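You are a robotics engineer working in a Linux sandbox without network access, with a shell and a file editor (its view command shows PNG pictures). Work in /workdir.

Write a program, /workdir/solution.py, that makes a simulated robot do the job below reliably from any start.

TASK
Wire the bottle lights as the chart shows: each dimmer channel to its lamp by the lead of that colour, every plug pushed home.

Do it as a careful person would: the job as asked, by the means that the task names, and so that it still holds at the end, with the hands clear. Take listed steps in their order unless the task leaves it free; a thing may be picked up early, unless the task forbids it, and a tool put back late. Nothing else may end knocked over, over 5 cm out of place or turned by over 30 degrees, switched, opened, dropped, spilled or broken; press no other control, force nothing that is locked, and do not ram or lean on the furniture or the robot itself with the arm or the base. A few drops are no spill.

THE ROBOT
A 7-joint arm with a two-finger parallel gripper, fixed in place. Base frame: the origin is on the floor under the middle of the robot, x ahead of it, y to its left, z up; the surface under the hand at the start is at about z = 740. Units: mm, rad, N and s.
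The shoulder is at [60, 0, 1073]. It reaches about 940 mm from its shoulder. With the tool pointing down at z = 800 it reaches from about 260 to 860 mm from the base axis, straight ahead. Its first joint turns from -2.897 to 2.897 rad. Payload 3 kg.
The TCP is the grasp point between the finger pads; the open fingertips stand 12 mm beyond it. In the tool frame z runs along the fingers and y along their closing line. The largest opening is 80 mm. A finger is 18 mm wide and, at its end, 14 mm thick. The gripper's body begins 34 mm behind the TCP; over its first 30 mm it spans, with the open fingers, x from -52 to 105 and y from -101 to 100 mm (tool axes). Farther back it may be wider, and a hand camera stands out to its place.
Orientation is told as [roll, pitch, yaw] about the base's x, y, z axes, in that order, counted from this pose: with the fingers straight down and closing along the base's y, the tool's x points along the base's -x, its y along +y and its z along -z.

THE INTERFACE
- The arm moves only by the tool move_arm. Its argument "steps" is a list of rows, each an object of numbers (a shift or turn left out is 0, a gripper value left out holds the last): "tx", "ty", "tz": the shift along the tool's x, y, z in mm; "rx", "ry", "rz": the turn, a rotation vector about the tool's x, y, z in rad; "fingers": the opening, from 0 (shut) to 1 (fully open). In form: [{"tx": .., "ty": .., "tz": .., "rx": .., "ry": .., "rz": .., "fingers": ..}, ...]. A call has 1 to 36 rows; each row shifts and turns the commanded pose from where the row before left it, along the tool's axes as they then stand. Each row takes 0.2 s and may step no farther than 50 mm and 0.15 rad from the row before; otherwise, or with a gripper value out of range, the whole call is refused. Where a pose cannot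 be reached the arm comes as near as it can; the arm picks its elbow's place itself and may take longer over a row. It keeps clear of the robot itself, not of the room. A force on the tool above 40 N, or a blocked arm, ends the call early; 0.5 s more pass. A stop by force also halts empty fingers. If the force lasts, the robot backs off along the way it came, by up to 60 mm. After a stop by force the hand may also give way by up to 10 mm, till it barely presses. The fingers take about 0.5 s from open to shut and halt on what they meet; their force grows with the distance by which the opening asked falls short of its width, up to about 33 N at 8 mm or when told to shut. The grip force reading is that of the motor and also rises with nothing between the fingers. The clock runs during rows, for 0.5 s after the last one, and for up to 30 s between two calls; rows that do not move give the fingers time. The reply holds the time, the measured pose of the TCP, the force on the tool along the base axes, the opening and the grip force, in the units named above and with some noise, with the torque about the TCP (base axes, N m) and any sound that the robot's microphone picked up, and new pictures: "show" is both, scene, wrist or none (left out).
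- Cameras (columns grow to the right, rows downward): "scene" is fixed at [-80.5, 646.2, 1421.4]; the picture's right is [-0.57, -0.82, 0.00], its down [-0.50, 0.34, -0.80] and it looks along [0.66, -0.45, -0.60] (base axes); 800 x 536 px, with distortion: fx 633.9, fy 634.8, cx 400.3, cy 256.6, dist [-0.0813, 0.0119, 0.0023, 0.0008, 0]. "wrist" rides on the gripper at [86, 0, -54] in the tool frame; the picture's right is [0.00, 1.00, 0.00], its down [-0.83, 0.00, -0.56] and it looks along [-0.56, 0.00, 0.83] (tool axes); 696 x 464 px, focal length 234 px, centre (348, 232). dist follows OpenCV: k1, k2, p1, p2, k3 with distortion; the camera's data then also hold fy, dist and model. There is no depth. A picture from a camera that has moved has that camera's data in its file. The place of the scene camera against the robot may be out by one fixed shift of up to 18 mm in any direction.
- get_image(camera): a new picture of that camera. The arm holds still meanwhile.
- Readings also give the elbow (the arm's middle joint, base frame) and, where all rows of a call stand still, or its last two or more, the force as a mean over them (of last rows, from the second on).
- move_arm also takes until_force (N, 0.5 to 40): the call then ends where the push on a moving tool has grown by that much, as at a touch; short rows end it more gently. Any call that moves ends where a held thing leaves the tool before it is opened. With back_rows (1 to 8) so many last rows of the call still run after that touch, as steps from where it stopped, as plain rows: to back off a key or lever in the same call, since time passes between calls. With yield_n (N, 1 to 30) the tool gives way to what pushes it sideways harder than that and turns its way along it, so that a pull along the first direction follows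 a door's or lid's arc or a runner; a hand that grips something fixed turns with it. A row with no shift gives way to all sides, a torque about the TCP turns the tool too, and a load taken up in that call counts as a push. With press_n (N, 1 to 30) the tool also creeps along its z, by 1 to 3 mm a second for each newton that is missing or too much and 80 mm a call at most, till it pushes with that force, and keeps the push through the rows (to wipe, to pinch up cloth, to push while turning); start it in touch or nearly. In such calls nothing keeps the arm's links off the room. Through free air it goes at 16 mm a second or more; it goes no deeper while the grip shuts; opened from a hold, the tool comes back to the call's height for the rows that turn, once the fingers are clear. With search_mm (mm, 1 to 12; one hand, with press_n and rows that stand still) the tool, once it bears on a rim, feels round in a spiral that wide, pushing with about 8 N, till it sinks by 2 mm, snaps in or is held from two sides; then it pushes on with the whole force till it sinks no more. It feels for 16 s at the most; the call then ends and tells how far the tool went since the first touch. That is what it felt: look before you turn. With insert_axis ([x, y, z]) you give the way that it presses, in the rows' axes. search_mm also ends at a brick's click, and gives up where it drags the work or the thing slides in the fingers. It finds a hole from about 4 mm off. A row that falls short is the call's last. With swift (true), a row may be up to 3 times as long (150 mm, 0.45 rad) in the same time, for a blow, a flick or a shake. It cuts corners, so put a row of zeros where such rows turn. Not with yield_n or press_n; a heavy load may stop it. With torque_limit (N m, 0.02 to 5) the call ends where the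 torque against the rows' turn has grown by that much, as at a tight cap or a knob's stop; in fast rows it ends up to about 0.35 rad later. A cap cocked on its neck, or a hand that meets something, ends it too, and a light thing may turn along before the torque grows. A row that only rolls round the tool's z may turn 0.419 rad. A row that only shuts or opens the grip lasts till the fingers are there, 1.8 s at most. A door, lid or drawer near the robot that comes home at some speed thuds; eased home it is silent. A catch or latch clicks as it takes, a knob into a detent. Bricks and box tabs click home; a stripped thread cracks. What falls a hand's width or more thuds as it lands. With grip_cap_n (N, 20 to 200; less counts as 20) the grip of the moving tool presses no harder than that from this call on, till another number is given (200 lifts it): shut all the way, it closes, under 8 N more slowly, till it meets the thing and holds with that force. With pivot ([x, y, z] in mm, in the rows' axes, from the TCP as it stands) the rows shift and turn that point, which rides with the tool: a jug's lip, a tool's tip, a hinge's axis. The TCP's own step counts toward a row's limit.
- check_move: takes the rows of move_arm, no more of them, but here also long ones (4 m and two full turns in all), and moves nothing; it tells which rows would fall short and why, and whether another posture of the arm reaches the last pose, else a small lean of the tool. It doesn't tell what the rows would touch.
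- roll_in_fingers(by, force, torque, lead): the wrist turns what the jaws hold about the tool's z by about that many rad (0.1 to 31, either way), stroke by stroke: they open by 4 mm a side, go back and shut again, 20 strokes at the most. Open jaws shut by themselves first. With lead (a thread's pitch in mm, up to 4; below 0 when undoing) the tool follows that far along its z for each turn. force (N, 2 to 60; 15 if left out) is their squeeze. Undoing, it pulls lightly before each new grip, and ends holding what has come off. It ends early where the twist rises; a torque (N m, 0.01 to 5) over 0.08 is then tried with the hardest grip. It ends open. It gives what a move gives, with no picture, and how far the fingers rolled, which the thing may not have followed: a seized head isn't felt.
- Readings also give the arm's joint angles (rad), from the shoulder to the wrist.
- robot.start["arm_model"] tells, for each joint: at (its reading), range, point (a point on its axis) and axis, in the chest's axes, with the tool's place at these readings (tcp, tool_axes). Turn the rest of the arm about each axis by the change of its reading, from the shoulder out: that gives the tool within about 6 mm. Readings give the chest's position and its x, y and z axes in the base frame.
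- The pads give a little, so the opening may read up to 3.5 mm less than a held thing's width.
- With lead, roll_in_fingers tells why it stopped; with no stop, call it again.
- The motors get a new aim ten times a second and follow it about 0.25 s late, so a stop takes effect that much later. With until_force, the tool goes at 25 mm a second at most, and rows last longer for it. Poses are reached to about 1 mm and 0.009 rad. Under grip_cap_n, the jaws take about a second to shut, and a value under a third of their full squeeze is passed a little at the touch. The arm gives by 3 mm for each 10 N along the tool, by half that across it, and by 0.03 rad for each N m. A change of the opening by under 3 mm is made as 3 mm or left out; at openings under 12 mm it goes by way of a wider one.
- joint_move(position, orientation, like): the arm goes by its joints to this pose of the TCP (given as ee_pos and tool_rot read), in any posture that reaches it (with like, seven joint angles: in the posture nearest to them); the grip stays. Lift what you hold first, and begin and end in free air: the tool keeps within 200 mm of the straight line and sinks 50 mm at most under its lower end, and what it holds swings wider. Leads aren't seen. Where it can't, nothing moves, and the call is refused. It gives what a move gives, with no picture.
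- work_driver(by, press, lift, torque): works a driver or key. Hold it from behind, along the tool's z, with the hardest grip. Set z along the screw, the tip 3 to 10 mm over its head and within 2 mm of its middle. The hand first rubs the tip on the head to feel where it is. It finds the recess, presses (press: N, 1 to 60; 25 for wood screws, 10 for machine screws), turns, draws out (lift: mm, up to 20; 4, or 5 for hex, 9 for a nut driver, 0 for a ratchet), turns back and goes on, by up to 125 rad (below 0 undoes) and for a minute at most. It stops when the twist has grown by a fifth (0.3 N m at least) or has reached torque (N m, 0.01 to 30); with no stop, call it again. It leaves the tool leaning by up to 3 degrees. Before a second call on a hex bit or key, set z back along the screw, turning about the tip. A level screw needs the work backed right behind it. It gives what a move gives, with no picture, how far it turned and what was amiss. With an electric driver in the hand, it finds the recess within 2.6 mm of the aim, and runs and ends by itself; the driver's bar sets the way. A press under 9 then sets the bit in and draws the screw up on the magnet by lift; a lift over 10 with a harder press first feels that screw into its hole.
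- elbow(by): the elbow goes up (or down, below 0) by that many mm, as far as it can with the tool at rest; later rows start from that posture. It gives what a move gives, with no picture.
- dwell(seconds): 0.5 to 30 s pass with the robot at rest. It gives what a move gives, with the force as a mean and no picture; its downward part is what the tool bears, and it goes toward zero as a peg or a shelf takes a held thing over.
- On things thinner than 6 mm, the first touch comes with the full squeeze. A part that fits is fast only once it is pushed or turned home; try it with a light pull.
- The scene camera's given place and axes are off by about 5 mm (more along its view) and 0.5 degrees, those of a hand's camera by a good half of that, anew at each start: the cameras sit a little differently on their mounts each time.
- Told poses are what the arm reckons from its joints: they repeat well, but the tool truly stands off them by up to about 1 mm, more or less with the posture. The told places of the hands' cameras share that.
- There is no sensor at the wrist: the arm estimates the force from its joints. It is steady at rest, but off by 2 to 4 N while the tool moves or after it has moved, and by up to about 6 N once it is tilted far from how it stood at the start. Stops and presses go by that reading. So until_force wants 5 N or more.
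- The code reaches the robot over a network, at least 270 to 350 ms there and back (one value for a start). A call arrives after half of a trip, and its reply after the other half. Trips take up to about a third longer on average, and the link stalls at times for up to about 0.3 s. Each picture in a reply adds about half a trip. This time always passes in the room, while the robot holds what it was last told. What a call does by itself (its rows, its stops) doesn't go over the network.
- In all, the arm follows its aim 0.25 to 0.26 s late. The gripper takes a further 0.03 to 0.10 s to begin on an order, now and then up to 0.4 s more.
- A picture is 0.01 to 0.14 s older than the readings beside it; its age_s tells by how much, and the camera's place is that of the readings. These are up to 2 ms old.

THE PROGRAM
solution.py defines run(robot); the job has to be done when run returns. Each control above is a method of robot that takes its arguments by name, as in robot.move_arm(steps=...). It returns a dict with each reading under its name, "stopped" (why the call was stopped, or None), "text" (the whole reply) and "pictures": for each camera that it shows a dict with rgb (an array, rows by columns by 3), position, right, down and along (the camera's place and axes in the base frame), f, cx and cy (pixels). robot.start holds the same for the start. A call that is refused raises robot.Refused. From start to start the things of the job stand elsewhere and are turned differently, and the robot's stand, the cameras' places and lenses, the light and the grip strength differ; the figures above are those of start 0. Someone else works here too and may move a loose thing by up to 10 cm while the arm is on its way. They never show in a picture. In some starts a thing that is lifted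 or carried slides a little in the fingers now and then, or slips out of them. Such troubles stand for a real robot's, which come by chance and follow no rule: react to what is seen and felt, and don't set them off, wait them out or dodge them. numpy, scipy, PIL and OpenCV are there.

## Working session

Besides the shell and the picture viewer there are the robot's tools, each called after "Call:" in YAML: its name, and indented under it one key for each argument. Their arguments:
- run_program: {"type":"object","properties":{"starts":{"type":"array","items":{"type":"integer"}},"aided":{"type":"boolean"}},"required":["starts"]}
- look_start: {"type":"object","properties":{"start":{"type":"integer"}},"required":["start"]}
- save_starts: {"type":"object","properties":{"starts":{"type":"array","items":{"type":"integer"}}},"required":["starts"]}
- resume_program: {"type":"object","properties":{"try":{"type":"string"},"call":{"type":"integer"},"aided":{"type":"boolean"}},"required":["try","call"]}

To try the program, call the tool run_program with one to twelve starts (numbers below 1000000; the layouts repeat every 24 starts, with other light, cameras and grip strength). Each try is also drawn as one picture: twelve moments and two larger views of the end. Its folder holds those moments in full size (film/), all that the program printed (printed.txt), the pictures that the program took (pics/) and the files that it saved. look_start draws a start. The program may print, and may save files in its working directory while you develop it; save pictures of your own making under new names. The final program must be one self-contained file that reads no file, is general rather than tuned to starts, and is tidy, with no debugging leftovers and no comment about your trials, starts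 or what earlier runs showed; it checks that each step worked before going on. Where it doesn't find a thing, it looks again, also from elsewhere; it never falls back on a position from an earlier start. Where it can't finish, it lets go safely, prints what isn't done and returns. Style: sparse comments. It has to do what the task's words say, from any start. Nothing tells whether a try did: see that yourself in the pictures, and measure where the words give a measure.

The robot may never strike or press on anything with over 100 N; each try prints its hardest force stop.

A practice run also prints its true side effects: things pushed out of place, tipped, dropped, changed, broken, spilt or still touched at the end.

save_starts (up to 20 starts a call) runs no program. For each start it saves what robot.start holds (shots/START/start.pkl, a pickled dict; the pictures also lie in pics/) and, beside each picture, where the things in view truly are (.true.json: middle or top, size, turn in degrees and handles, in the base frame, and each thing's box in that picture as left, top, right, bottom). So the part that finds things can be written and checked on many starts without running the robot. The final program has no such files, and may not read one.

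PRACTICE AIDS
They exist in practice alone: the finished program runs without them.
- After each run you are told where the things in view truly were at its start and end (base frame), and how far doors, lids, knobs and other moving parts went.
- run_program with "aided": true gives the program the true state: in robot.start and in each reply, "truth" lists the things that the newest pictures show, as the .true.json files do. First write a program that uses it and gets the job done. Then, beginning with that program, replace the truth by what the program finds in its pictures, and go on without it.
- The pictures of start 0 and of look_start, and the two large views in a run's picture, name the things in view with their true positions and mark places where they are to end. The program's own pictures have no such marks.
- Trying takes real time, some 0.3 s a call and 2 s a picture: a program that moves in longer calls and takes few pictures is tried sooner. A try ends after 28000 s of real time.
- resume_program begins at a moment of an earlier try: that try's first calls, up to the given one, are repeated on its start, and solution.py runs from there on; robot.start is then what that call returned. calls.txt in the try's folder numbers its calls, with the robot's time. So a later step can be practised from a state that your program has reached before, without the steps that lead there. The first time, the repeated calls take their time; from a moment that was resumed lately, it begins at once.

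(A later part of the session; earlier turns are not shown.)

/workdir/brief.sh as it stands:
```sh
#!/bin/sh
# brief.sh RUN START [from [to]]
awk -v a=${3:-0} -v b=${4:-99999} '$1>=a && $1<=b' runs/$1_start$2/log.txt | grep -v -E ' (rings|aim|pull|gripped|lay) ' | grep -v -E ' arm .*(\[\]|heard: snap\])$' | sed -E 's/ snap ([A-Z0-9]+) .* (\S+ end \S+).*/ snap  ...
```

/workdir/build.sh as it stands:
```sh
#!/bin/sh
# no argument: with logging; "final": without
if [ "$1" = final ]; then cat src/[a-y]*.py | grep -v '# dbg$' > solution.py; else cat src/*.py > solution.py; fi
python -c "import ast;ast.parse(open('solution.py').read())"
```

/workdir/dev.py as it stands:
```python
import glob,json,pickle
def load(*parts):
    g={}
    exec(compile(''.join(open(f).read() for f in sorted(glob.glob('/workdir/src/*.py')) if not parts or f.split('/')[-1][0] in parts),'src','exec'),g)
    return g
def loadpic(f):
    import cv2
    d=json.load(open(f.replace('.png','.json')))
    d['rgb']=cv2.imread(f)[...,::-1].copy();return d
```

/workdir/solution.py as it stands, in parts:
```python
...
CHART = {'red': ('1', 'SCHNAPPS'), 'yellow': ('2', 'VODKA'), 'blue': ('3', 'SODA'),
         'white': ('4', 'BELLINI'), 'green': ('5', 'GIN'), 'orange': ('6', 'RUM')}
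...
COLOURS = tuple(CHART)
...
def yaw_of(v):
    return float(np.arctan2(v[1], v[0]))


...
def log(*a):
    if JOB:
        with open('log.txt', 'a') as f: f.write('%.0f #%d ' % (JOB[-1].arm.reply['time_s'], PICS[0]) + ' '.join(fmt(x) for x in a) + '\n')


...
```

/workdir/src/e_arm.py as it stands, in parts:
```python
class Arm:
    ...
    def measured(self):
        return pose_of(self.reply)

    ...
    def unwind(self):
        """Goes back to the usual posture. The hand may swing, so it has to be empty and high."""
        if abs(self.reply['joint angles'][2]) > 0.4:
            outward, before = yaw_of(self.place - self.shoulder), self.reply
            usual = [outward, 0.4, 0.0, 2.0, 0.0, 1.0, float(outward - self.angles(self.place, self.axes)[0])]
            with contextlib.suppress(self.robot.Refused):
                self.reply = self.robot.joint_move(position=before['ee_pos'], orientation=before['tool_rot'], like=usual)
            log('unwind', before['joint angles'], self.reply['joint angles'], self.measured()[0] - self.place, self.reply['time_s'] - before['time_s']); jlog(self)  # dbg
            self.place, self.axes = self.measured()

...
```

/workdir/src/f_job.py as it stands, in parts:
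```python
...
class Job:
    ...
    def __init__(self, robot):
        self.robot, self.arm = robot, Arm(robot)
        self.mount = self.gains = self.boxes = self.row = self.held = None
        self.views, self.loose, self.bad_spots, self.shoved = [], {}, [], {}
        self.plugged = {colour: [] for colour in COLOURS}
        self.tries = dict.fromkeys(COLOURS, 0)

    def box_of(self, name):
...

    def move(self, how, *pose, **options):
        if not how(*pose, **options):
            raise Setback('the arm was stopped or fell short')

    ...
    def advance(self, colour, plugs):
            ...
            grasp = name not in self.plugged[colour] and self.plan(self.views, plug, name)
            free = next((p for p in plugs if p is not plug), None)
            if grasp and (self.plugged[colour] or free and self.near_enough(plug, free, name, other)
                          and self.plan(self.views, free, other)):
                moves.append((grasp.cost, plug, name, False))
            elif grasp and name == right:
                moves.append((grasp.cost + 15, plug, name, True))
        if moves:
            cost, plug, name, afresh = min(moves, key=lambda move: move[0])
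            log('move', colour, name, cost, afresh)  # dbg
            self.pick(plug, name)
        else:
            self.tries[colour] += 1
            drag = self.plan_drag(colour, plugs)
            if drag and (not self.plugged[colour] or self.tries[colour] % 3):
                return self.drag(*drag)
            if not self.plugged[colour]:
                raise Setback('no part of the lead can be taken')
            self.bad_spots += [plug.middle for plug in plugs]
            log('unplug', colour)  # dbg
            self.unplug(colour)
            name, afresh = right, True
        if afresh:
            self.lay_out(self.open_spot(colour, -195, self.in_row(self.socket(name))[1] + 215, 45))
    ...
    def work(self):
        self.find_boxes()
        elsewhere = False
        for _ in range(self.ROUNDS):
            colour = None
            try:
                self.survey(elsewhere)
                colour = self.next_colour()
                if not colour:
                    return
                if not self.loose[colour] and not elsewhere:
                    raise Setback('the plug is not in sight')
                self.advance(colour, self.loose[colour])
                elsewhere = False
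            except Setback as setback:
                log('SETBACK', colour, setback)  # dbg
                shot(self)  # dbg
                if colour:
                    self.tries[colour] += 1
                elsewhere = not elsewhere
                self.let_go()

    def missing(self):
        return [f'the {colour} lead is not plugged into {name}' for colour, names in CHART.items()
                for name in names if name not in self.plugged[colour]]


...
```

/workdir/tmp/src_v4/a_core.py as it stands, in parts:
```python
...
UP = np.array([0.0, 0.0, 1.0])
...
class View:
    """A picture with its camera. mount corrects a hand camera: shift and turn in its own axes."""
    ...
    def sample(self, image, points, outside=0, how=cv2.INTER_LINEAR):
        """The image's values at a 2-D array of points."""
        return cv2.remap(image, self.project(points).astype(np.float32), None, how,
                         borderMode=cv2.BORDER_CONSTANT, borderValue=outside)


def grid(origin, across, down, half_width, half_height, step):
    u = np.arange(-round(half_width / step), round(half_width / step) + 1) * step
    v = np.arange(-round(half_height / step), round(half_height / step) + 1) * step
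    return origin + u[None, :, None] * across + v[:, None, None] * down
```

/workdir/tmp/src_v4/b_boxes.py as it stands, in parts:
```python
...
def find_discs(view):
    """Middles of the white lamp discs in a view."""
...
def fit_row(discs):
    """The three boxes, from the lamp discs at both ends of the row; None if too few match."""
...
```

```bash
cd /workdir; for s in 72 73 74 75 76 77 78 79 80 81 87 90; do echo "$s snaps $(grep -c ' snap [A-Z0-9]* ' runs/017_start$s/log.txt) nosnap $(grep -c nosnap runs/017_start$s/log.txt) sb $(grep -c SETBACK runs/017_start$s/log.txt) tug $(grep -c ' tug ' runs/017_start$s/log.txt) heard: $(grep -o 'heard: [a-z, ]*' runs/017_start$s/log.txt | sort | uniq -c | tr '\n' ' ')"; done; ls runs/017_start75/film; W=170 ./brief.sh 017 75 | grep -v -E ' (box|unwind|elbow) ' | awk '/SETBACK|tug|nosnap|unplug|SEEK|CAME/{print p2; print p; print; p="";p2=""; next} {p2=p;p=$0}' | grep . | head -50
```

```text
72 snaps 12 nosnap 0 sb 0 tug 0 heard:      12 heard: snap 
73 snaps 13 nosnap 0 sb 0 tug 0 heard:       1 heard: pop      13 heard: snap 
74 snaps 12 nosnap 0 sb 0 tug 0 heard:      12 heard: snap 
75 snaps 13 nosnap 0 sb 3 tug 3 heard:       1 heard: pop      13 heard: snap 
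76 snaps 12 nosnap 0 sb 0 tug 0 heard:      12 heard: snap 
77 snaps 12 nosnap 0 sb 0 tug 0 heard:      12 heard: snap 
78 snaps 12 nosnap 0 sb 0 tug 0 heard:      12 heard: snap 
79 snaps 12 nosnap 0 sb 0 tug 0 heard:      12 heard: snap 
80 snaps 12 nosnap 0 sb 0 tug 0 heard:      12 heard: snap 
81 snaps 12 nosnap 0 sb 0 tug 0 heard:      12 heard: snap 
87 snaps 12 nosnap 0 sb 0 tug 0 heard:      12 heard: snap 
90 snaps 12 nosnap 0 sb 0 tug 0 heard:      12 heard: snap 
00_0s.png
01_50s.png
02_84s.png
03_138s.png
04_218s.png
05_306s.png
06_481s.png
07_605s.png
08_752s.png
09_905s.png
10_1071s.png
11_1282s.png
453 #67 snap 6 6.8:8 end 8.0:8
468 #71 survey blue:[[-66 117 748 -55 0.81] [-77 87 748 -37 0.69]] white:[[-123 -352 749 21 0.84] [-145 -290 750 20 0.80]] green:[[-100 287 748 28 0.86] [-135 343 748 29 
468 #71 tug blue 46.25 [-93.71 157.65] -55.49 to [-248.25 116.23] [0.35 0.05 0.00]
484 #72 arm [175.10 460.70 770.10] [175.20 594.60 767.90] [1.00 2.70 1.70] 2.50 [stopped in row 1: the force on the tool changed by as much as was asked
485 #72 held back [0.70 4.00 -5.50] 2.50
485 #72 SETBACK blue the lead is caught or has slipped out
506 #77 survey blue:[[-69 116 748 -47 0.86] [-83 92 748 -40 0.74]] white:[[-144 -290 748 19 0.84] [-123 -352 749 19 0.80]] green:[[-100 287 748 26 0.85] [-135 343 747 27 
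506 #77 tug blue 2.50 [-153.84 232.78] -35.54 to [-251.25 359.71] [0.00 0.05 0.00]
718 #105 grasp green [-134.64 342.89] 747.26 pitch -2.02 match 0.97 0.98 cost 0.60 gap 28 [0.00 0.27 0.00]
774 #108 hold green 0.99 shift [-0.02 -0.44 -0.44] pitch 5.73 -0.94 gap 13.70
774 #108 SETBACK green the plug sits too crooked in the fingers to reach its socket
899 #123 survey blue:[[-143 274 747 -3 0.89] [-171 213 748 -30 0.79]] green:[[-178 -139 748 99 0.88]] 4
899 #123 move green 5 21.85 False
904 #125 SETBACK green no room for the hand
923 #130 survey blue:[[-143 274 748 -3 0.84] [-172 213 748 -29 0.81]] green:[[-179 -139 748 99 0.87]] 5
923 #130 unplug green
1003 #133 snap GIN 8.2:10 end 8.7:14
1017 #137 survey blue:[[-143 274 748 -3 0.90] [-172 213 749 -30 0.78]] green:[[-183 -146 748 94 0.89]] 4
1017 #137 tug green 1.50 [-179.73 -195.19] 95.52 to [-194.08 -304.25] [0.00 0.05 -0.00]
```

View /workdir/runs/017_start75/film.png

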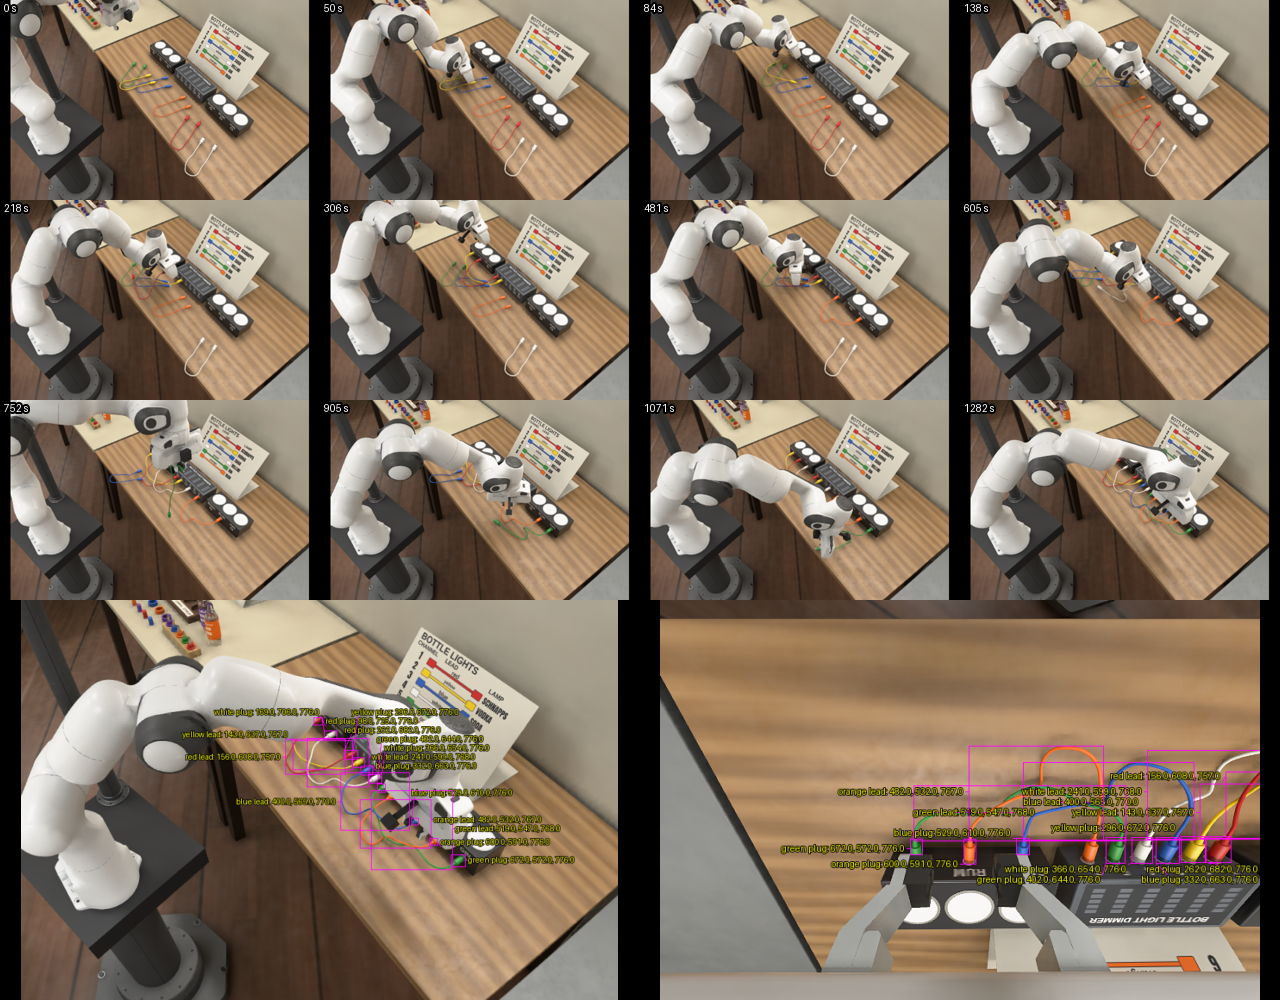

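```bash
cd /workdir && W=200 ./brief.sh 017 75 700 1290 | grep -v -E ' (box|unwind|elbow) ' | cut -c1-150; echo; W=170 ./brief.sh 017 73 | grep -B6 -A6 unplug | grep -v -E ' (box|unwind|elbow) '
```

```text
709 #102 survey blue:[[-137 272 749 -24 0.88] [-173 212 748 -45 0.84]] green:[[-116 313 747 34 0.91] [-135 343 747 29 0.89]] 4
709 #102 move green GIN 16.80 True
718 #105 grasp green [-134.64 342.89] 747.26 pitch -2.02 match 0.97 0.98 cost 0.60 gap 28 [0.00 0.27 0.00]
774 #108 hold green 0.99 shift [-0.02 -0.44 -0.44] pitch 5.73 -0.94 gap 13.70
774 #108 SETBACK green the plug sits too crooked in the fingers to reach its socket
808 #113 survey blue:[[-143 274 748 -3 0.86] [-172 213 748 -29 0.81]] green:[[-250 -101 748 135 0.87] [-165 -339 748 -54 0.87]] 5
808 #113 move green GIN 15.00 True
817 #116 grasp green [-164.27 -339.13] 747.10 pitch -1.88 match 0.97 0.98 cost 0.00 gap 28 [0.00 0.28 0.00]
871 #119 hold green 0.99 shift [0.07 -0.39 -0.62] pitch 1.07 -0.79 gap 13.40
884 #119 snap GIN 7.7:11 end 9.0:11
899 #123 survey blue:[[-143 274 747 -3 0.89] [-171 213 748 -30 0.79]] green:[[-178 -139 748 99 0.88]] 4
899 #123 move green 5 21.85 False
904 #125 SETBACK green no room for the hand
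923 #130 survey blue:[[-143 274 748 -3 0.84] [-172 213 748 -29 0.81]] green:[[-179 -139 748 99 0.87]] 5
923 #130 unplug green
942 #130 arm [665.92 547.65 782.80] [666.00 547.20 782.00] [-0.60 1.20 -1.10] 13.90 [heard: pop]
990 #133 hold green 0.99 shift [0.45 -0.15 -0.00] pitch -0.56 -0.86 gap 13.90
1003 #133 snap GIN 8.2:10 end 8.7:14
1017 #137 survey blue:[[-143 274 748 -3 0.90] [-172 213 749 -30 0.78]] green:[[-183 -146 748 94 0.89]] 4
1017 #137 tug green 1.50 [-179.73 -195.19] 95.52 to [-194.08 -304.25] [0.00 0.05 -0.00]
1058 #142 survey blue:[[-143 274 748 -3 0.89] [-172 213 748 -30 0.81]] green:[[-257 -265 747 146 0.95]] 4
1058 #142 move green 5 4.00 False
1071 #145 grasp green [-256.65 -265.33] 746.79 pitch -0.13 match 0.95 0.98 cost 0.00 gap 28 [6.28 0.25 0.00]
1101 #148 hold green 0.99 shift [0.07 -0.72 -0.98] pitch -1.82 -0.76 gap 13.70
1114 #148 snap 5 7.7:9 end 8.7:9
1131 #152 survey blue:[[-143 274 747 -3 0.90] [-172 213 749 -29 0.76]] 4
1131 #152 move blue SODA 15.00 True
1138 #155 grasp blue [-142.67 273.71] 747.08 pitch -1.26 match 0.97 0.98 cost 0.00 gap 28 [0.00 0.23 0.00]
1191 #158 hold blue 0.97 shift [-0.76 -0.19 -0.88] pitch 6.95 -1.20 gap 13.40
1204 #158 snap SODA 8.2:8 end 9.3:9
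1218 #162 survey blue:[[-201 49 749 97 0.87]] 4
1218 #162 move blue 3 0.00 False
1227 #165 grasp blue [-200.79 49.44] 747.76 pitch -4.88 match 0.98 0.99 cost 0.00 gap 28 [-0.00 0.16 0.00]
1253 #168 hold blue 0.99 shift [-0.44 -0.42 -0.75] pitch -0.69 -1.16 gap 13.90
1266 #168 snap 3 7.9:9 end 8.8:8
1282 #172 survey  4

509 #71 move yellow VODKA 3.00 False
518 #74 grasp yellow [-92.59 216.02] 747.99 pitch 1.44 match 0.98 0.98 cost 2.00 gap 28 [0.00 0.28 0.00]
543 #77 hold yellow 0.99 shift [0.19 -0.43 -0.22] pitch -3.31 -1.02 gap 13.40
556 #77 snap VODKA 6.7:10 end 7.0:10
572 #81 survey yellow:[[-29 103 748 -37 0.84]] white:[[-84 -368 749 28 0.84] [-114 -309 750 31 0.77]] green:[[-149 343 747 0 0.87] [-149 277 748 -1 0.86]] 4
572 #81 unplug yellow
589 #81 arm [525.33 595.83 783.20] [526.40 594.90 782.80] [1.10 -0.90 -0.60] 13.40 [heard: pop]
636 #84 hold yellow 0.98 shift [0.42 -0.22 -0.65] pitch -1.85 -1.09 gap 13.40
649 #84 snap 2 8.5:10 end 9.0:10
665 #88 survey yellow:[[-225 222 749 103 0.84]] white:[[-84 -369 749 27 0.83] [-115 -309 750 32 0.79]] green:[[-150 284 747 2 0.90] [-149 343 747 2 0.87]] 4
665 #88 move yellow VODKA 0.00 False
```

```bash
cd /workdir && cp -r src tmp/src_v5 && sh build.sh final && awk 'length>120{print FILENAME": "FNR": "length}' solution.py; wc -l solution.py; python -m pyflakes solution.py 2>&1 | head; python - <<'E'
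import ast,re
src=open('solution.py').read(); t=ast.parse(src)
names=[n.name for n in ast.walk(t) if isinstance(n,(ast.FunctionDef,ast.ClassDef))]+[x.id for n in t.body if isinstance(n,ast.Assign) for tg in n.targets for x in ast.walk(tg) if isinstance(x,ast.Name)]
print([n for n in names if len(re.findall(r'\b'+n+r'\b',src))<2])
for f in ast.walk(t):
    if isinstance(f,ast.FunctionDef):
        st={n.id for n in ast.walk(f) if isinstance(n,ast.Name) and isinstance(n.ctx,ast.Store)}|{a.arg for a in f.args.args}
        ld={n.id for n in ast.walk(f) if isinstance(n,ast.Name) and isinstance(n.ctx,ast.Load)}
        if st-ld-{'_'}: print(f.name,st-ld-{'_'})
print([i+1 for i,l in enumerate(src.split('\n')) if i>2 and not l and not src.split('\n')[i-1] and not src.split('\n')[i-2]])
E
grep -n '#' solution.py | cut -c1-140; grep -n 'print\|open(' solution.py
```

```text
solution.py: 726: 121
1220 solution.py
python3.13: No module named pyflakes
['run']
move {'self'}
advance {'cost'}
[]
11:# The chart (lead: channel, lamp) and the labels on the boxes, from left to right.
17:# Sizes in mm. A plug's place is the middle of its barrel.
521:# Points on the hand in tool axes: body, the block ahead of it, camera and fingers.
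1218:        print('Stopped:', trouble)
1220:    print('Not done: ' + '; '.join(job.missing()) if job.missing() else 'All twelve plugs are home.')
```

```bash
cd /workdir && python - <<'E'
def sub(f,a,b):
    s=open(f).read(); assert s.count(a)==1,(f,a,s.count(a)); open(f,'w').write(s.replace(a,b))
f='src/f_job.py'
sub(f,'''            cost, plug, name, afresh = min(moves, key=lambda move: move[0])
            log('move', colour, name, cost, afresh)  # dbg
''','''            _, plug, name, afresh = min(moves, key=lambda move: move[0])
            log('move', colour, name, _, afresh)  # dbg
''')
sub(f,'''    def move(self, how, *pose, **options):
''','''    @staticmethod
    def move(how, *pose, **options):
''')
sub(f,'''        self.tries = dict.fromkeys(COLOURS, 0)
''','''        self.tries, self.troubles = dict.fromkeys(COLOURS, 0), {}
''')
sub(f,'''            except Setback as setback:
''','''            except (Setback, self.robot.Refused) as setback:
''')
sub(f,'''                    self.tries[colour] += 1
                elsewhere = not elsewhere
''','''                    self.tries[colour] += 1
                    self.troubles[colour] = str(setback)
                elsewhere = not elsewhere
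''')
sub(f,'''        return [f'the {colour} lead is not plugged into {name}' for colour, names in CHART.items()
                for name in names if name not in self.plugged[colour]]
''','''        return [f'the {colour} lead is not plugged into {name} ({self.troubles.get(colour, "not got to")})'
                for colour, names in CHART.items() for name in names if name not in self.plugged[colour]]
''')
sub('src/e_arm.py','''                self.reply = self.robot.joint_move(position=before['ee_pos'], orientation=before['tool_rot'], like=usual)
''','''                self.reply = self.robot.joint_move(position=now['ee_pos'], orientation=now['tool_rot'], like=usual)
''')
sub('src/e_arm.py','outward, before = yaw_of(self.place - self.shoulder), self.reply','outward, now = yaw_of(self.place - self.shoulder), self.reply')
sub('src/e_arm.py',"""log('unwind', before['joint angles'], self.reply['joint angles'], self.measured()[0] - self.place, self.reply['time_s'] - before['time_s'])""","""log('unwind', now['joint angles'], self.reply['joint angles'], self.measured()[0] - self.place, self.reply['time_s'] - now['time_s'])""")
E
sh build.sh final && awk 'length>120{print FILENAME": "FNR": "length}' solution.py; sh build.sh; tail -c 300 solution.py
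```

```text
get_image(camera='scene')


STOP_AT = [1e9]


def jlog(arm):
    r = arm.reply
    with open('joints.txt', 'a') as f: f.write('%.0f #%d %s %s %s\n' % (r['time_s'], PICS[0], fmt(r['joint angles']), fmt(r['ee_pos']), fmt(arm.angles(*arm.measured()))))
    if r['time_s'] > STOP_AT[0]: raise SystemExit
```

Call:
run_program:
  starts: [82,83,84,85,86,88,89,91,92,93,94,95]

```text
start 82: the program ran to its end; ended at 932 s after 448 calls; force stops 0; side effects: none; picture: runs/018_start82/film.png
truly, at the start (base frame, mm): red lead middle [492.0, 14.0, 743.0]; red plug middle [584.0, 77.0, 747.0], turned -73.0 degrees; red plug middle [604.0, 14.0, 747.0], turned -73.0 degrees; yellow lead middle [352.0, 345.0, 743.0]; yellow plug middle [429.0, 425.0, 747.0], turned -61.0 degrees; yellow plug middle [461.0, 367.0, 747.0], turned -61.0 degrees; blue lead middle [461.0, 238.0, 743.0]; blue plug middle [527.0, 328.0, 747.0], turned -54.0 degrees; blue plug middle [566.0, 275.0, 747.0], turned -54.0 degrees; white lead middle [527.0, -113.0, 741.0]; white plug middle [613.0, -42.0, 747.0], turned -67.0 degrees; white plug middle [638.0, -103.0, 747.0], turned -67.0 degrees; green lead middle [253.0, 489.0, 743.0]; green plug middle [347.0, 548.0, 747.0], turned -76.0 degrees; green plug middle [364.0, 484.0, 747.0], turned -76.0 degrees; orange lead middle [477.0, 134.0, 743.0]
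truly, at the end (base frame, mm): red lead middle [440.0, 370.0, 757.0]; red plug middle [482.0, 493.0, 776.0], turned -59.0 degrees; red plug middle [567.0, 347.0, 776.0], turned -61.0 degrees; yellow lead middle [452.0, 401.0, 758.0]; yellow plug middle [445.0, 558.0, 776.0], turned -59.0 degrees; yellow plug middle [585.0, 316.0, 776.0], turned -62.0 degrees; blue lead middle [573.0, 150.0, 757.0]; blue plug middle [603.0, 284.0, 776.0], turned -59.0 degrees; blue plug middle [705.0, 108.0, 776.0], turned -61.0 degrees; white lead middle [490.0, 304.0, 767.0]; white plug middle [621.0, 253.0, 776.0], turned -61.0 degrees; white plug middle [519.0, 430.0, 776.0], turned 120.0 degrees; green lead middle [646.0, 65.0, 762.0]; green plug middle [639.0, 222.0, 776.0], turned -60.0 degrees; green plug middle [779.0, -20.0, 776.0], turned -61.0 degrees; orange lead middle [617.0, 67.0, 754.0]
All twelve plugs are home.
{'red': 0, 'yellow': 0, 'blue': 0, 'white': 0, 'green': 0, 'orange': 0}

start 83: the program ran to its end; ended at 976 s after 462 calls; force stops 0; side effects: none; picture: runs/018_start83/film.png
truly, at the start (base frame, mm): red lead middle [583.0, 4.0, 743.0]; red plug middle [666.0, 79.0, 747.0], turned -65.0 degrees; red plug middle [694.0, 19.0, 747.0], turned -65.0 degrees; yellow lead middle [411.0, 276.0, 744.0]; yellow plug middle [433.0, 390.0, 747.0], turned -25.0 degrees; yellow plug middle [492.0, 348.0, 747.0], turned -31.0 degrees; blue lead middle [484.0, 290.0, 743.0]; blue plug middle [566.0, 365.0, 747.0], turned -64.0 degrees; blue plug middle [593.0, 308.0, 747.0], turned -65.0 degrees; white lead middle [714.0, -151.0, 743.0]; white plug middle [758.0, -48.0, 747.0], turned -41.0 degrees; white plug middle [808.0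, -91.0, 747.0], turned -41.0 degrees; green lead middle [267.0, 437.0, 741.0]; green plug middle [372.0, 474.0, 747.0], turned -88.0 degrees; green plug middle [375.0, 408.0, 747.0], turned -88.0 degrees; orange lead middle [577.0, 105.0, 743.0]
truly, at the end (base frame, mm): red lead middle [490.0, 371.0, 757.0]; red plug middle [532.0, 494.0, 776.0], turned -60.0 degrees; red plug middle [617.0, 347.0, 776.0], turned -61.0 degrees; yellow lead middle [503.0, 401.0, 757.0]; yellow plug middle [495.0, 558.0, 776.0], turned -59.0 degrees; yellow plug middle [635.0, 316.0, 776.0], turned -62.0 degrees; blue lead middle [624.0, 150.0, 756.0]; blue plug middle [653.0, 284.0, 776.0], turned -59.0 degrees; white lead middle [541.0, 303.0, 763.0]; white plug middle [671.0, 253.0, 776.0], turned -60.0 degrees; white plug middle [569.0, 430.0, 776.0], turned -59.0 degrees; green lead middle [700.0, 70.0, 769.0]; green plug middle [689.0, 222.0, 776.0], turned 120.0 degrees; orange lead middle [667.0, 82.0, 768.0]; orange plug middle [707.0, 191.0, 776.0], turned 120.0 degrees; peach bottle plinth middle [588.0, 526.0, 776.0], turned -60.0 degrees
All twelve plugs are home.
{'red': 1, 'yellow': 0, 'blue': 0, 'white': 0, 'green': 0, 'orange': 0}

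start 84: the program ran to its end; ended at 980 s after 451 calls; force stops 0; side effects: none; picture: runs/018_start84/film.png
truly, at the start (base frame, mm): red lead middle [625.0, 40.0, 743.0]; red plug middle [710.0, 112.0, 747.0], turned -66.0 degrees; red plug middle [736.0, 53.0, 747.0], turned -71.0 degrees; yellow lead middle [435.0, 309.0, 743.0]; yellow plug middle [516.0, 385.0, 747.0], turned -64.0 degrees; yellow plug middle [545.0, 326.0, 747.0], turned -64.0 degrees; blue lead middle [549.0, 246.0, 743.0]; blue plug middle [625.0, 328.0, 747.0], turned -60.0 degrees; blue plug middle [658.0, 271.0, 747.0], turned -60.0 degrees; white lead middle [700.0, -14.0, 743.0]; white plug middle [801.0, 32.0, 747.0], turned -84.0 degrees; white plug middle [809.0, -34.0, 747.0], turned -83.0 degrees; green lead middle [392.0, 471.0, 743.0]; green plug middle [487.0, 530.0, 747.0], turned -75.0 degrees; green plug middle [503.0, 466.0, 747.0], turned -75.0 degrees; orange lead middle [611.0, 138.0, 743.0]
truly, at the end (base frame, mm): red lead middle [547.0, 378.0, 769.0]; red plug middle [667.0, 347.0, 776.0], turned -61.0 degrees; yellow lead middle [551.0, 399.0, 766.0]; yellow plug middle [685.0, 315.0, 776.0], turned -60.0 degrees; blue lead middle [678.0, 144.0, 756.0]; blue plug middle [703.0, 284.0, 776.0], turned -59.0 degrees; blue plug middle [805.0, 108.0, 776.0], turned -60.0 degrees; white lead middle [588.0, 295.0, 758.0]; white plug middle [619.0, 429.0, 776.0], turned -59.0 degrees; white plug middle [720.0, 253.0, 776.0], turned -61.0 degrees; green lead middle [745.0, 64.0, 769.0]; green plug middle [739.0, 222.0, 776.0], turned -59.0 degrees; green plug middle [879.0, -21.0, 776.0], turned -60.0 degrees; orange lead middle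 [715.0, 92.0, 765.0]; orange plug middle [842.0, 44.0, 776.0], turned -61.0 degrees; orange plug middle [757.0, 191.0, 776.0], turned 119.0 degrees
All twelve plugs are home.
{'red': 0, 'yellow': 1, 'blue': 0, 'white': 0, 'green': 0, 'orange': 0}

start 85: the program ran to its end; ended at 944 s after 441 calls; force stops 0; side effects: none; picture: runs/018_start85/film.png
truly, at the start (base frame, mm): red lead middle [581.0, -11.0, 743.0]; red plug middle [629.0, 90.0, 747.0], turned -43.0 degrees; red plug middle [677.0, 45.0, 747.0], turned -43.0 degrees; yellow lead middle [366.0, 349.0, 743.0]; yellow plug middle [460.0, 406.0, 747.0], turned -77.0 degrees; yellow plug middle [477.0, 345.0, 747.0], turned -75.0 degrees; blue lead middle [465.0, 262.0, 743.0]; blue plug middle [552.0, 331.0, 747.0], turned -69.0 degrees; blue plug middle [575.0, 270.0, 747.0], turned -69.0 degrees; white lead middle [694.0, -109.0, 743.0]; white plug middle [751.0, -13.0, 747.0], turned -48.0 degrees; white plug middle [795.0, -62.0, 747.0], turned -48.0 degrees; green lead middle [333.0, 436.0, 743.0]; green plug middle [390.0, 537.0, 747.0], turned -44.0 degrees; green plug middle [430.0, 481.0, 747.0], turned -45.0 degrees; orange lead middle [537.0, 115.0, 743.0]
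truly, at the end (base frame, mm): red lead middle [491.0, 382.0, 769.0]; red plug middle [617.0, 347.0, 776.0], turned -61.0 degrees; red plug middle [532.0, 494.0, 776.0], turned 120.0 degrees; yellow lead middle [503.0, 400.0, 759.0]; yellow plug middle [495.0, 558.0, 776.0], turned -59.0 degrees; yellow plug middle [635.0, 316.0, 776.0], turned -61.0 degrees; blue lead middle [629.0, 143.0, 757.0]; blue plug middle [653.0, 284.0, 776.0], turned -59.0 degrees; blue plug middle [755.0, 108.0, 776.0], turned -60.0 degrees; white lead middle [542.0, 303.0, 767.0]; white plug middle [671.0, 253.0, 776.0], turned -60.0 degrees; white plug middle [569.0, 430.0, 776.0], turned 120.0 degrees; green lead middle [694.0, 64.0, 770.0]; green plug middle [688.0, 221.0, 776.0], turned -60.0 degrees; green plug middle [829.0, -20.0, 776.0], turned -61.0 degrees; orange lead middle [665.0, 92.0, 766.0]
All twelve plugs are home.
{'red': 0, 'yellow': 0, 'blue': 0, 'white': 0, 'green': 0, 'orange': 0}

start 86: the program ran to its end; ended at 934 s after 443 calls; force stops 0; side effects: none; picture: runs/018_start86/film.png
truly, at the start (base frame, mm): red lead middle [565.0, -84.0, 743.0]; red plug middle [603.0, 20.0, 748.0], turned -37.0 degrees; red plug middle [658.0, -19.0, 747.0], turned -38.0 degrees; yellow lead middle [386.0, 289.0, 743.0]; yellow plug middle [461.0, 371.0, 747.0], turned -59.0 degrees; yellow plug middle [495.0, 314.0, 747.0], turned -59.0 degrees; blue lead middle [457.0, 172.0, 743.0]; blue plug middle [551.0, 232.0, 747.0], turned -75.0 degrees; blue plug middle [568.0, 168.0, 747.0], turned -75.0 degrees; white lead middle [682.0, -217.0, 743.0]; white plug middle [708.0, -108.0, 747.0], turned -30.0 degrees; white plug middle [765.0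, -141.0, 747.0], turned -30.0 degrees; green lead middle [360.0, 425.0, 743.0]; green plug middle [423.0, 517.0, 747.0], turned -51.0 degrees; green plug middle [464.0, 466.0, 747.0], turned -51.0 degrees; orange lead middle [617.0, 0.0, 743.0]
truly, at the end (base frame, mm): red lead middle [487.0, 337.0, 765.0]; red plug middle [617.0, 297.0, 776.0], turned -61.0 degrees; red plug middle [532.0, 444.0, 776.0], turned -61.0 degrees; yellow lead middle [502.0, 350.0, 758.0]; yellow plug middle [495.0, 507.0, 776.0], turned -58.0 degrees; yellow plug middle [635.0, 266.0, 776.0], turned -62.0 degrees; blue lead middle [627.0, 95.0, 757.0]; blue plug middle [653.0, 234.0, 776.0], turned -59.0 degrees; blue plug middle [755.0, 58.0, 776.0], turned -61.0 degrees; white lead middle [541.0, 254.0, 767.0]; white plug middle [671.0, 203.0, 776.0], turned -61.0 degrees; white plug middle [569.0, 380.0, 776.0], turned 120.0 degrees; green lead middle [699.0, 20.0, 770.0]; green plug middle [828.0, -71.0, 776.0], turned -61.0 degrees; green plug middle [689.0, 172.0, 776.0], turned 120.0 degrees; orange lead middle [666.0, 42.0, 766.0]
All twelve plugs are home.
{'red': 0, 'yellow': 0, 'blue': 0, 'white': 0, 'green': 0, 'orange': 0}

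start 88: the program ran to its end; ended at 985 s after 448 calls; force stops 0; side effects: none; picture: runs/018_start88/film.png
truly, at the start (base frame, mm): red lead middle [645.0, 32.0, 743.0]; red plug middle [710.0, 123.0, 747.0], turned -53.0 degrees; red plug middle [750.0, 71.0, 747.0], turned -53.0 degrees; yellow lead middle [490.0, 349.0, 743.0]; yellow plug middle [500.0, 460.0, 747.0], turned -22.0 degrees; yellow plug middle [561.0, 435.0, 747.0], turned -22.0 degrees; blue lead middle [528.0, 265.0, 743.0]; blue plug middle [576.0, 366.0, 747.0], turned -43.0 degrees; blue plug middle [624.0, 321.0, 747.0], turned -43.0 degrees; white lead middle [736.0, -69.0, 743.0]; white plug middle [819.0, 6.0, 747.0], turned -65.0 degrees; white plug middle [846.0, -54.0, 747.0], turned -65.0 degrees; green lead middle [327.0, 457.0, 741.0]; green plug middle [419.0, 520.0, 747.0], turned -73.0 degrees; green plug middle [438.0, 457.0, 747.0], turned -73.0 degrees; orange lead middle [596.0, 160.0, 743.0]
truly, at the end (base frame, mm): red lead middle [539.0, 431.0, 766.0]; red plug middle [667.0, 397.0, 776.0], turned -61.0 degrees; red plug middle [582.0, 543.0, 776.0], turned 121.0 degrees; yellow lead middle [550.0, 449.0, 771.0]; yellow plug middle [545.0, 607.0, 776.0], turned -59.0 degrees; yellow plug middle [685.0, 366.0, 776.0], turned -62.0 degrees; blue lead middle [678.0, 193.0, 756.0]; blue plug middle [703.0, 334.0, 776.0], turned -59.0 degrees; blue plug middle [805.0, 158.0, 776.0], turned -61.0 degrees; white lead middle [589.0, 344.0, 764.0]; white plug middle [619.0, 480.0, 777.0], turned -60.0 degrees; white plug middle [721.0, 303.0, 776.0], turned -60.0 degrees; green lead middle [745.0, 114.0, 769.0]; green plug middle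 [739.0, 271.0, 776.0], turned -58.0 degrees; green plug middle [879.0, 30.0, 776.0], turned -61.0 degrees; orange lead middle [715.0, 142.0, 766.0]
All twelve plugs are home.
{'red': 0, 'yellow': 0, 'blue': 0, 'white': 0, 'green': 0, 'orange': 0}

start 89: the program ran to its end; ended at 998 s after 465 calls; force stops 0; side effects: none; picture: runs/018_start89/film.png
truly, at the start (base frame, mm): red lead middle [516.0, 320.0, 743.0]; red plug middle [498.0, 430.0, 747.0], turned -8.0 degrees; red plug middle [563.0, 421.0, 747.0], turned -8.0 degrees; yellow lead middle [170.0, 369.0, 743.0]; yellow plug middle [142.0, 477.0, 747.0], turned -2.0 degrees; yellow plug middle [207.0, 474.0, 747.0], turned -2.0 degrees; blue lead middle [286.0, 424.0, 743.0]; blue plug middle [259.0, 532.0, 747.0], turned -3.0 degrees; blue plug middle [325.0, 528.0, 747.0], turned -3.0 degrees; white lead middle [660.0, 211.0, 741.0]; white plug middle [595.0, 301.0, 747.0], turned 18.0 degrees; white plug middle [657.0, 322.0, 747.0], turned 18.0 degrees; green lead middle [123.0, 477.0, 743.0]; green plug middle [118.0, 561.0, 747.0], turned 15.0 degrees; green plug middle [182.0, 577.0, 747.0], turned 15.0 degrees; orange lead middle [375.0, 372.0, 743.0]
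truly, at the end (base frame, mm): red lead middle [192.0, 502.0, 758.0]; red plug middle [133.0, 619.0, 776.0], turned -14.0 degrees; red plug middle [297.0, 575.0, 776.0], turned -15.0 degrees; yellow lead middle [178.0, 533.0, 757.0]; yellow plug middle [62.0, 638.0, 776.0], turned -14.0 degrees; yellow plug middle [332.0, 566.0, 776.0], turned -17.0 degrees; blue lead middle [442.0, 439.0, 766.0]; blue plug middle [367.0, 557.0, 776.0], turned -14.0 degrees; blue plug middle [564.0, 504.0, 776.0], turned -16.0 degrees; white lead middle [275.0, 492.0, 767.0]; white plug middle [402.0, 547.0, 776.0], turned -16.0 degrees; white plug middle [205.0, 600.0, 776.0], turned 165.0 degrees; green lead middle [550.0, 438.0, 772.0]; green plug middle [707.0, 466.0, 776.0], turned -16.0 degrees; green plug middle [437.0, 538.0, 776.0], turned -13.0 degrees; orange lead middle [513.0, 428.0, 765.0]
All twelve plugs are home.
{'red': 1, 'yellow': 0, 'blue': 0, 'white': 0, 'green': 0, 'orange': 0}

start 91: the program ran to its end; ended at 995 s after 453 calls; force stops 0; side effects: none; picture: runs/018_start91/film.png
truly, at the start (base frame, mm): red lead middle [463.0, 303.0, 743.0]; red plug middle [505.0, 407.0, 747.0], turned -39.0 degrees; red plug middle [556.0, 365.0, 747.0], turned -39.0 degrees; yellow lead middle [126.0, 410.0, 744.0]; yellow plug middle [182.0, 507.0, 747.0], turned -45.0 degrees; yellow plug middle [225.0, 461.0, 747.0], turned -47.0 degrees; blue lead middle [288.0, 433.0, 744.0]; blue plug middle [249.0, 542.0, 747.0], turned -10.0 degrees; blue plug middle [314.0, 531.0, 747.0], turned -9.0 degrees; white lead middle [639.0, 321.0, 743.0]; white plug middle [664.0, 430.0, 747.0], turned -30.0 degrees; white plug middle [721.0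, 396.0, 747.0], turned -30.0 degrees; green lead middle [65.0, 450.0, 744.0]; green plug middle [39.0, 557.0, 747.0], turned 1.0 degrees; green plug middle [89.0, 556.0, 747.0], turned 2.0 degrees; orange lead middle [307.0, 392.0, 743.0]
truly, at the end (base frame, mm): red lead middle [191.0, 503.0, 757.0]; red plug middle [133.0, 619.0, 776.0], turned -15.0 degrees; red plug middle [297.0, 575.0, 776.0], turned -16.0 degrees; yellow lead middle [179.0, 533.0, 757.0]; yellow plug middle [62.0, 638.0, 776.0], turned -14.0 degrees; yellow plug middle [332.0, 566.0, 776.0], turned -16.0 degrees; blue lead middle [428.0, 457.0, 764.0]; blue plug middle [564.0, 504.0, 776.0], turned -16.0 degrees; blue plug middle [367.0, 556.0, 776.0], turned 166.0 degrees; white lead middle [282.0, 482.0, 760.0]; white plug middle [205.0, 599.0, 776.0], turned -14.0 degrees; white plug middle [401.0, 547.0, 776.0], turned -16.0 degrees; green lead middle [553.0, 439.0, 769.0]; green plug middle [706.0, 465.0, 776.0], turned -17.0 degrees; green plug middle [437.0, 538.0, 776.0], turned 167.0 degrees; orange lead middle [519.0, 423.0, 766.0]
All twelve plugs are home.
{'red': 0, 'yellow': 0, 'blue': 0, 'white': 0, 'green': 0, 'orange': 0}

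start 92: the program ran to its end; ended at 922 s after 437 calls; force stops 0; side effects: none; picture: runs/018_start92/film.png
truly, at the start (base frame, mm): red lead middle [411.0, 333.0, 743.0]; red plug middle [447.0, 438.0, 747.0], turned -36.0 degrees; red plug middle [500.0, 399.0, 747.0], turned -36.0 degrees; yellow lead middle [118.0, 414.0, 743.0]; yellow plug middle [119.0, 526.0, 747.0], turned -18.0 degrees; yellow plug middle [182.0, 506.0, 747.0], turned -18.0 degrees; blue lead middle [213.0, 456.0, 743.0]; blue plug middle [218.0, 569.0, 747.0], turned -24.0 degrees; blue plug middle [279.0, 542.0, 747.0], turned -24.0 degrees; white lead middle [559.0, 326.0, 743.0]; white plug middle [607.0, 427.0, 747.0], turned -43.0 degrees; white plug middle [655.0, 382.0, 747.0], turned -43.0 degrees; green lead middle [44.0, 486.0, 743.0]; green plug middle [18.0, 595.0, 747.0], turned -4.0 degrees; green plug middle [84.0, 590.0, 747.0], turned -4.0 degrees; orange lead middle [316.0, 414.0, 743.0]
truly, at the end (base frame, mm): red lead middle [158.0, 537.0, 756.0]; red plug middle [262.0, 610.0, 776.0], turned -15.0 degrees; yellow lead middle [143.0, 569.0, 757.0]; yellow plug middle [297.0, 601.0, 776.0], turned -16.0 degrees; blue lead middle [408.0, 474.0, 763.0]; blue plug middle [332.0, 592.0, 775.0], turned -13.0 degrees; blue plug middle [529.0, 539.0, 776.0], turned -16.0 degrees; white lead middle [245.0, 518.0, 759.0]; white plug middle [366.0, 582.0, 776.0], turned -15.0 degrees; green lead middle [517.0, 471.0, 772.0]; green plug middle [671.0, 501.0, 776.0], turned -17.0 degrees; green plug middle [402.0, 573.0, 776.0], turned 168.0 degrees; orange lead middle [476.0, 464.0, 766.0]; orange plug middle [600.0, 520.0, 776.0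], turned -16.0 degrees; orange plug middle [436.0, 564.0, 776.0], turned 164.0 degrees; mixer bottle plinth middle [617.0, 582.0, 776.0], turned -15.0 degrees
All twelve plugs are home.
{'red': 0, 'yellow': 0, 'blue': 0, 'white': 0, 'green': 0, 'orange': 0}

start 93: the program ran to its end; ended at 928 s after 449 calls; force stops 0; side effects: none; picture: runs/018_start93/film.png
truly, at the start (base frame, mm): red lead middle [530.0, 338.0, 745.0]; red plug middle [465.0, 423.0, 747.0], turned 19.0 degrees; red plug middle [522.0, 452.0, 747.0], turned 16.0 degrees; yellow lead middle [105.0, 417.0, 745.0]; yellow plug middle [83.0, 512.0, 748.0], turned -153.0 degrees; yellow plug middle [135.0, 518.0, 747.0], turned 153.0 degrees; blue lead middle [255.0, 461.0, 743.0]; blue plug middle [235.0, 571.0, 747.0], turned -5.0 degrees; blue plug middle [299.0, 562.0, 747.0], turned -8.0 degrees; white lead middle [547.0, 301.0, 745.0]; white plug middle [578.0, 408.0, 748.0], turned -31.0 degrees; white plug middle [630.0, 375.0, 747.0], turned -36.0 degrees; green lead middle [22.0, 475.0, 743.0]; green plug middle [4.0, 585.0, 747.0], turned -8.0 degrees; green plug middle [70.0, 576.0, 747.0], turned -8.0 degrees; orange lead middle [394.0, 393.0, 743.0]
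truly, at the end (base frame, mm): red lead middle [147.0, 550.0, 771.0]; red plug middle [98.0, 654.0, 777.0], turned -15.0 degrees; red plug middle [262.0, 611.0, 776.0], turned 165.0 degrees; yellow lead middle [144.0, 570.0, 771.0]; yellow plug middle [296.0, 601.0, 776.0], turned 162.0 degrees; blue lead middle [413.0, 474.0, 756.0]; blue plug middle [332.0, 591.0, 775.0], turned -13.0 degrees; blue plug middle [528.0, 539.0, 776.0], turned -16.0 degrees; white lead middle [244.0, 519.0, 757.0]; white plug middle [170.0, 635.0, 776.0], turned -14.0 degrees; white plug middle [366.0, 583.0, 776.0], turned -16.0 degrees; green lead middle [517.0, 465.0, 769.0]; green plug middle [402.0, 572.0, 777.0], turned -13.0 degrees; green plug middle [671.0, 500.0, 776.0], turned -16.0 degrees; orange lead middle [477.0, 467.0, 766.0]; orange plug middle [600.0, 520.0, 776.0], turned -16.0 degrees
All twelve plugs are home.
{'red': 0, 'yellow': 0, 'blue': 0, 'white': 0, 'green': 0, 'orange': 0}

start 94: the program ran to its end; ended at 990 s after 476 calls; force stops 0; side effects: none; picture: runs/018_start94/film.png
truly, at the start (base frame, mm): red lead middle [565.0, 9.0, 744.0]; red plug middle [654.0, 76.0, 747.0], turned -70.0 degrees; red plug middle [676.0, 15.0, 747.0], turned -71.0 degrees; yellow lead middle [393.0, 334.0, 743.0]; yellow plug middle [477.0, 408.0, 747.0], turned -66.0 degrees; yellow plug middle [504.0, 347.0, 747.0], turned -66.0 degrees; blue lead middle [499.0, 246.0, 743.0]; blue plug middle [575.0, 328.0, 747.0], turned -60.0 degrees; blue plug middle [608.0, 271.0, 747.0], turned -60.0 degrees; white lead middle [632.0, -2.0, 743.0]; white plug middle [720.0, 67.0, 747.0], turned -69.0 degrees; white plug middle [744.0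, 6.0, 747.0], turned -69.0 degrees; green lead middle [366.0, 473.0, 743.0]; green plug middle [427.0, 567.0, 747.0], turned -50.0 degrees; green plug middle [469.0, 517.0, 747.0], turned -50.0 degrees; orange lead middle [491.0, 156.0, 743.0]
truly, at the end (base frame, mm): red lead middle [490.0, 384.0, 769.0]; red plug middle [617.0, 347.0, 776.0], turned -61.0 degrees; red plug middle [532.0, 494.0, 776.0], turned 121.0 degrees; yellow lead middle [502.0, 401.0, 758.0]; yellow plug middle [495.0, 557.0, 776.0], turned -58.0 degrees; yellow plug middle [635.0, 316.0, 776.0], turned -62.0 degrees; blue lead middle [632.0, 158.0, 771.0]; blue plug middle [653.0, 284.0, 776.0], turned -59.0 degrees; blue plug middle [755.0, 108.0, 776.0], turned 120.0 degrees; white lead middle [548.0, 291.0, 772.0]; white plug middle [671.0, 253.0, 775.0], turned -60.0 degrees; white plug middle [569.0, 429.0, 776.0], turned 121.0 degrees; green lead middle [702.0, 71.0, 763.0]; green plug middle [829.0, -20.0, 776.0], turned -61.0 degrees; green plug middle [689.0, 222.0, 776.0], turned 121.0 degrees; orange lead middle [665.0, 70.0, 754.0]
All twelve plugs are home.
{'red': 0, 'yellow': 0, 'blue': 1, 'white': 0, 'green': 0, 'orange': 0}

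start 95: the program ran to its end; ended at 917 s after 440 calls; force stops 0; side effects: none; picture: runs/018_start95/film.png
truly, at the start (base frame, mm): red lead middle [576.0, 72.0, 743.0]; red plug middle [666.0, 138.0, 747.0], turned -71.0 degrees; red plug middle [688.0, 75.0, 747.0], turned -71.0 degrees; yellow lead middle [393.0, 392.0, 743.0]; yellow plug middle [479.0, 462.0, 747.0], turned -68.0 degrees; yellow plug middle [504.0, 400.0, 747.0], turned -68.0 degrees; blue lead middle [452.0, 277.0, 743.0]; blue plug middle [540.0, 347.0, 747.0], turned -69.0 degrees; blue plug middle [563.0, 285.0, 747.0], turned -69.0 degrees; white lead middle [671.0, -10.0, 743.0]; white plug middle [764.0, 52.0, 747.0], turned -74.0 degrees; white plug middle [782.0, -12.0, 747.0], turned -74.0 degrees; green lead middle [353.0, 498.0, 743.0]; green plug middle [429.0, 580.0, 747.0], turned -60.0 degrees; green plug middle [461.0, 523.0, 747.0], turned -60.0 degrees; orange lead middle [556.0, 197.0, 743.0]
truly, at the end (base frame, mm): red lead middle [489.0, 429.0, 769.0]; red plug middle [617.0, 397.0, 776.0], turned -61.0 degrees; red plug middle [532.0, 544.0, 776.0], turned 120.0 degrees; yellow lead middle [501.0, 450.0, 758.0]; yellow plug middle [495.0, 607.0, 776.0], turned -58.0 degrees; yellow plug middle [634.0, 366.0, 776.0], turned -63.0 degrees; blue lead middle [628.0, 194.0, 755.0]; blue plug middle [653.0, 333.0, 775.0], turned -58.0 degrees; white lead middle [540.0, 344.0, 759.0]; white plug middle [569.0, 480.0, 776.0], turned -60.0 degrees; white plug middle [671.0, 303.0, 776.0], turned -60.0 degrees; green lead middle [700.0, 121.0, 770.0]; green plug middle [689.0, 272.0, 776.0], turned 121.0 degrees; orange lead middle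 [664.0, 142.0, 767.0]; orange plug middle [706.0, 241.0, 776.0], turned 119.0 degrees; peach bottle plinth middle [588.0, 576.0, 776.0], turned -60.0 degrees
All twelve plugs are home.
{'red': 0, 'yellow': 0, 'blue': 0, 'white': 0, 'green': 0, 'orange': 0}
```

```bash
cd /workdir; for s in 82 83 84 85 86 88 89 91 92 93 94 95; do echo "$s snaps $(grep -c ' snap [A-Z0-9]* ' runs/018_start$s/log.txt) nosnap $(grep -c nosnap runs/018_start$s/log.txt) tug $(grep -c ' tug ' runs/018_start$s/log.txt) heard: $(grep -o 'heard: [a-z, ]*' runs/018_start$s/log.txt | sort | uniq -c | tr -s ' ' | tr '\n' ' ') $(grep -h -E 'SETBACK|SEEK|CAME' runs/018_start$s/log.txt | tr '\n' ';')"; done
cat > endview.py <<'E'
# last survey of each try, unwarped onto the plane of the sockets' height (one strip per try)
import sys,glob,cv2,numpy as np
from dev import load,loadpic
globals().update(load('a','b'))
strips=[]
for d in sorted(sum((glob.glob('runs/%03d_start*'%int(r)) for r in sys.argv[1:]),[])):
    fs=sorted(glob.glob(d+'/pics/*wrist.png'))
    boxes=next(b for b in (fit_row(find_discs(View(loadpic(f)))) for f in fs[:4]) if b)
    row=boxes[1]
    pts=grid(row.middle-18*row.ahead+4*UP,-row.left,-row.ahead,400,34,0.7)
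    views=[View(loadpic(f)) for f in fs[-4:]]
    near=np.argmin([np.abs((pts-v.place)@row.left) for v in views],0)
    im=np.choose(near[...,None],[v.sample(v.rgb,pts) for v in views])[...,::-1].copy()
    im=np.clip(im*1.25,0,255).astype(np.uint8)
    cv2.putText(im,d.split('start')[1],(2,90),0,0.6,(255,255,255),2)
    strips.append(im)
cv2.imwrite('tmp/m.png',np.vstack(strips))
E
python endview.py 18
```

```text
82 snaps 12 nosnap 0 tug 0 heard:  12 heard: snap  
83 snaps 12 nosnap 0 tug 1 heard:  12 heard: snap  
84 snaps 12 nosnap 0 tug 1 heard:  12 heard: snap  
85 snaps 12 nosnap 0 tug 0 heard:  12 heard: snap  
86 snaps 12 nosnap 0 tug 0 heard:  12 heard: snap  
88 snaps 12 nosnap 0 tug 0 heard:  12 heard: snap  
89 snaps 12 nosnap 0 tug 1 heard:  12 heard: snap  
91 snaps 12 nosnap 0 tug 0 heard:  12 heard: snap  
92 snaps 12 nosnap 0 tug 0 heard:  12 heard: snap  
93 snaps 12 nosnap 0 tug 0 heard:  12 heard: snap  
94 snaps 12 nosnap 0 tug 0 heard:  12 heard: snap  644 #94 SETBACK blue the lead is caught or has slipped out;
95 snaps 12 nosnap 0 tug 0 heard:  12 heard: snap  
```

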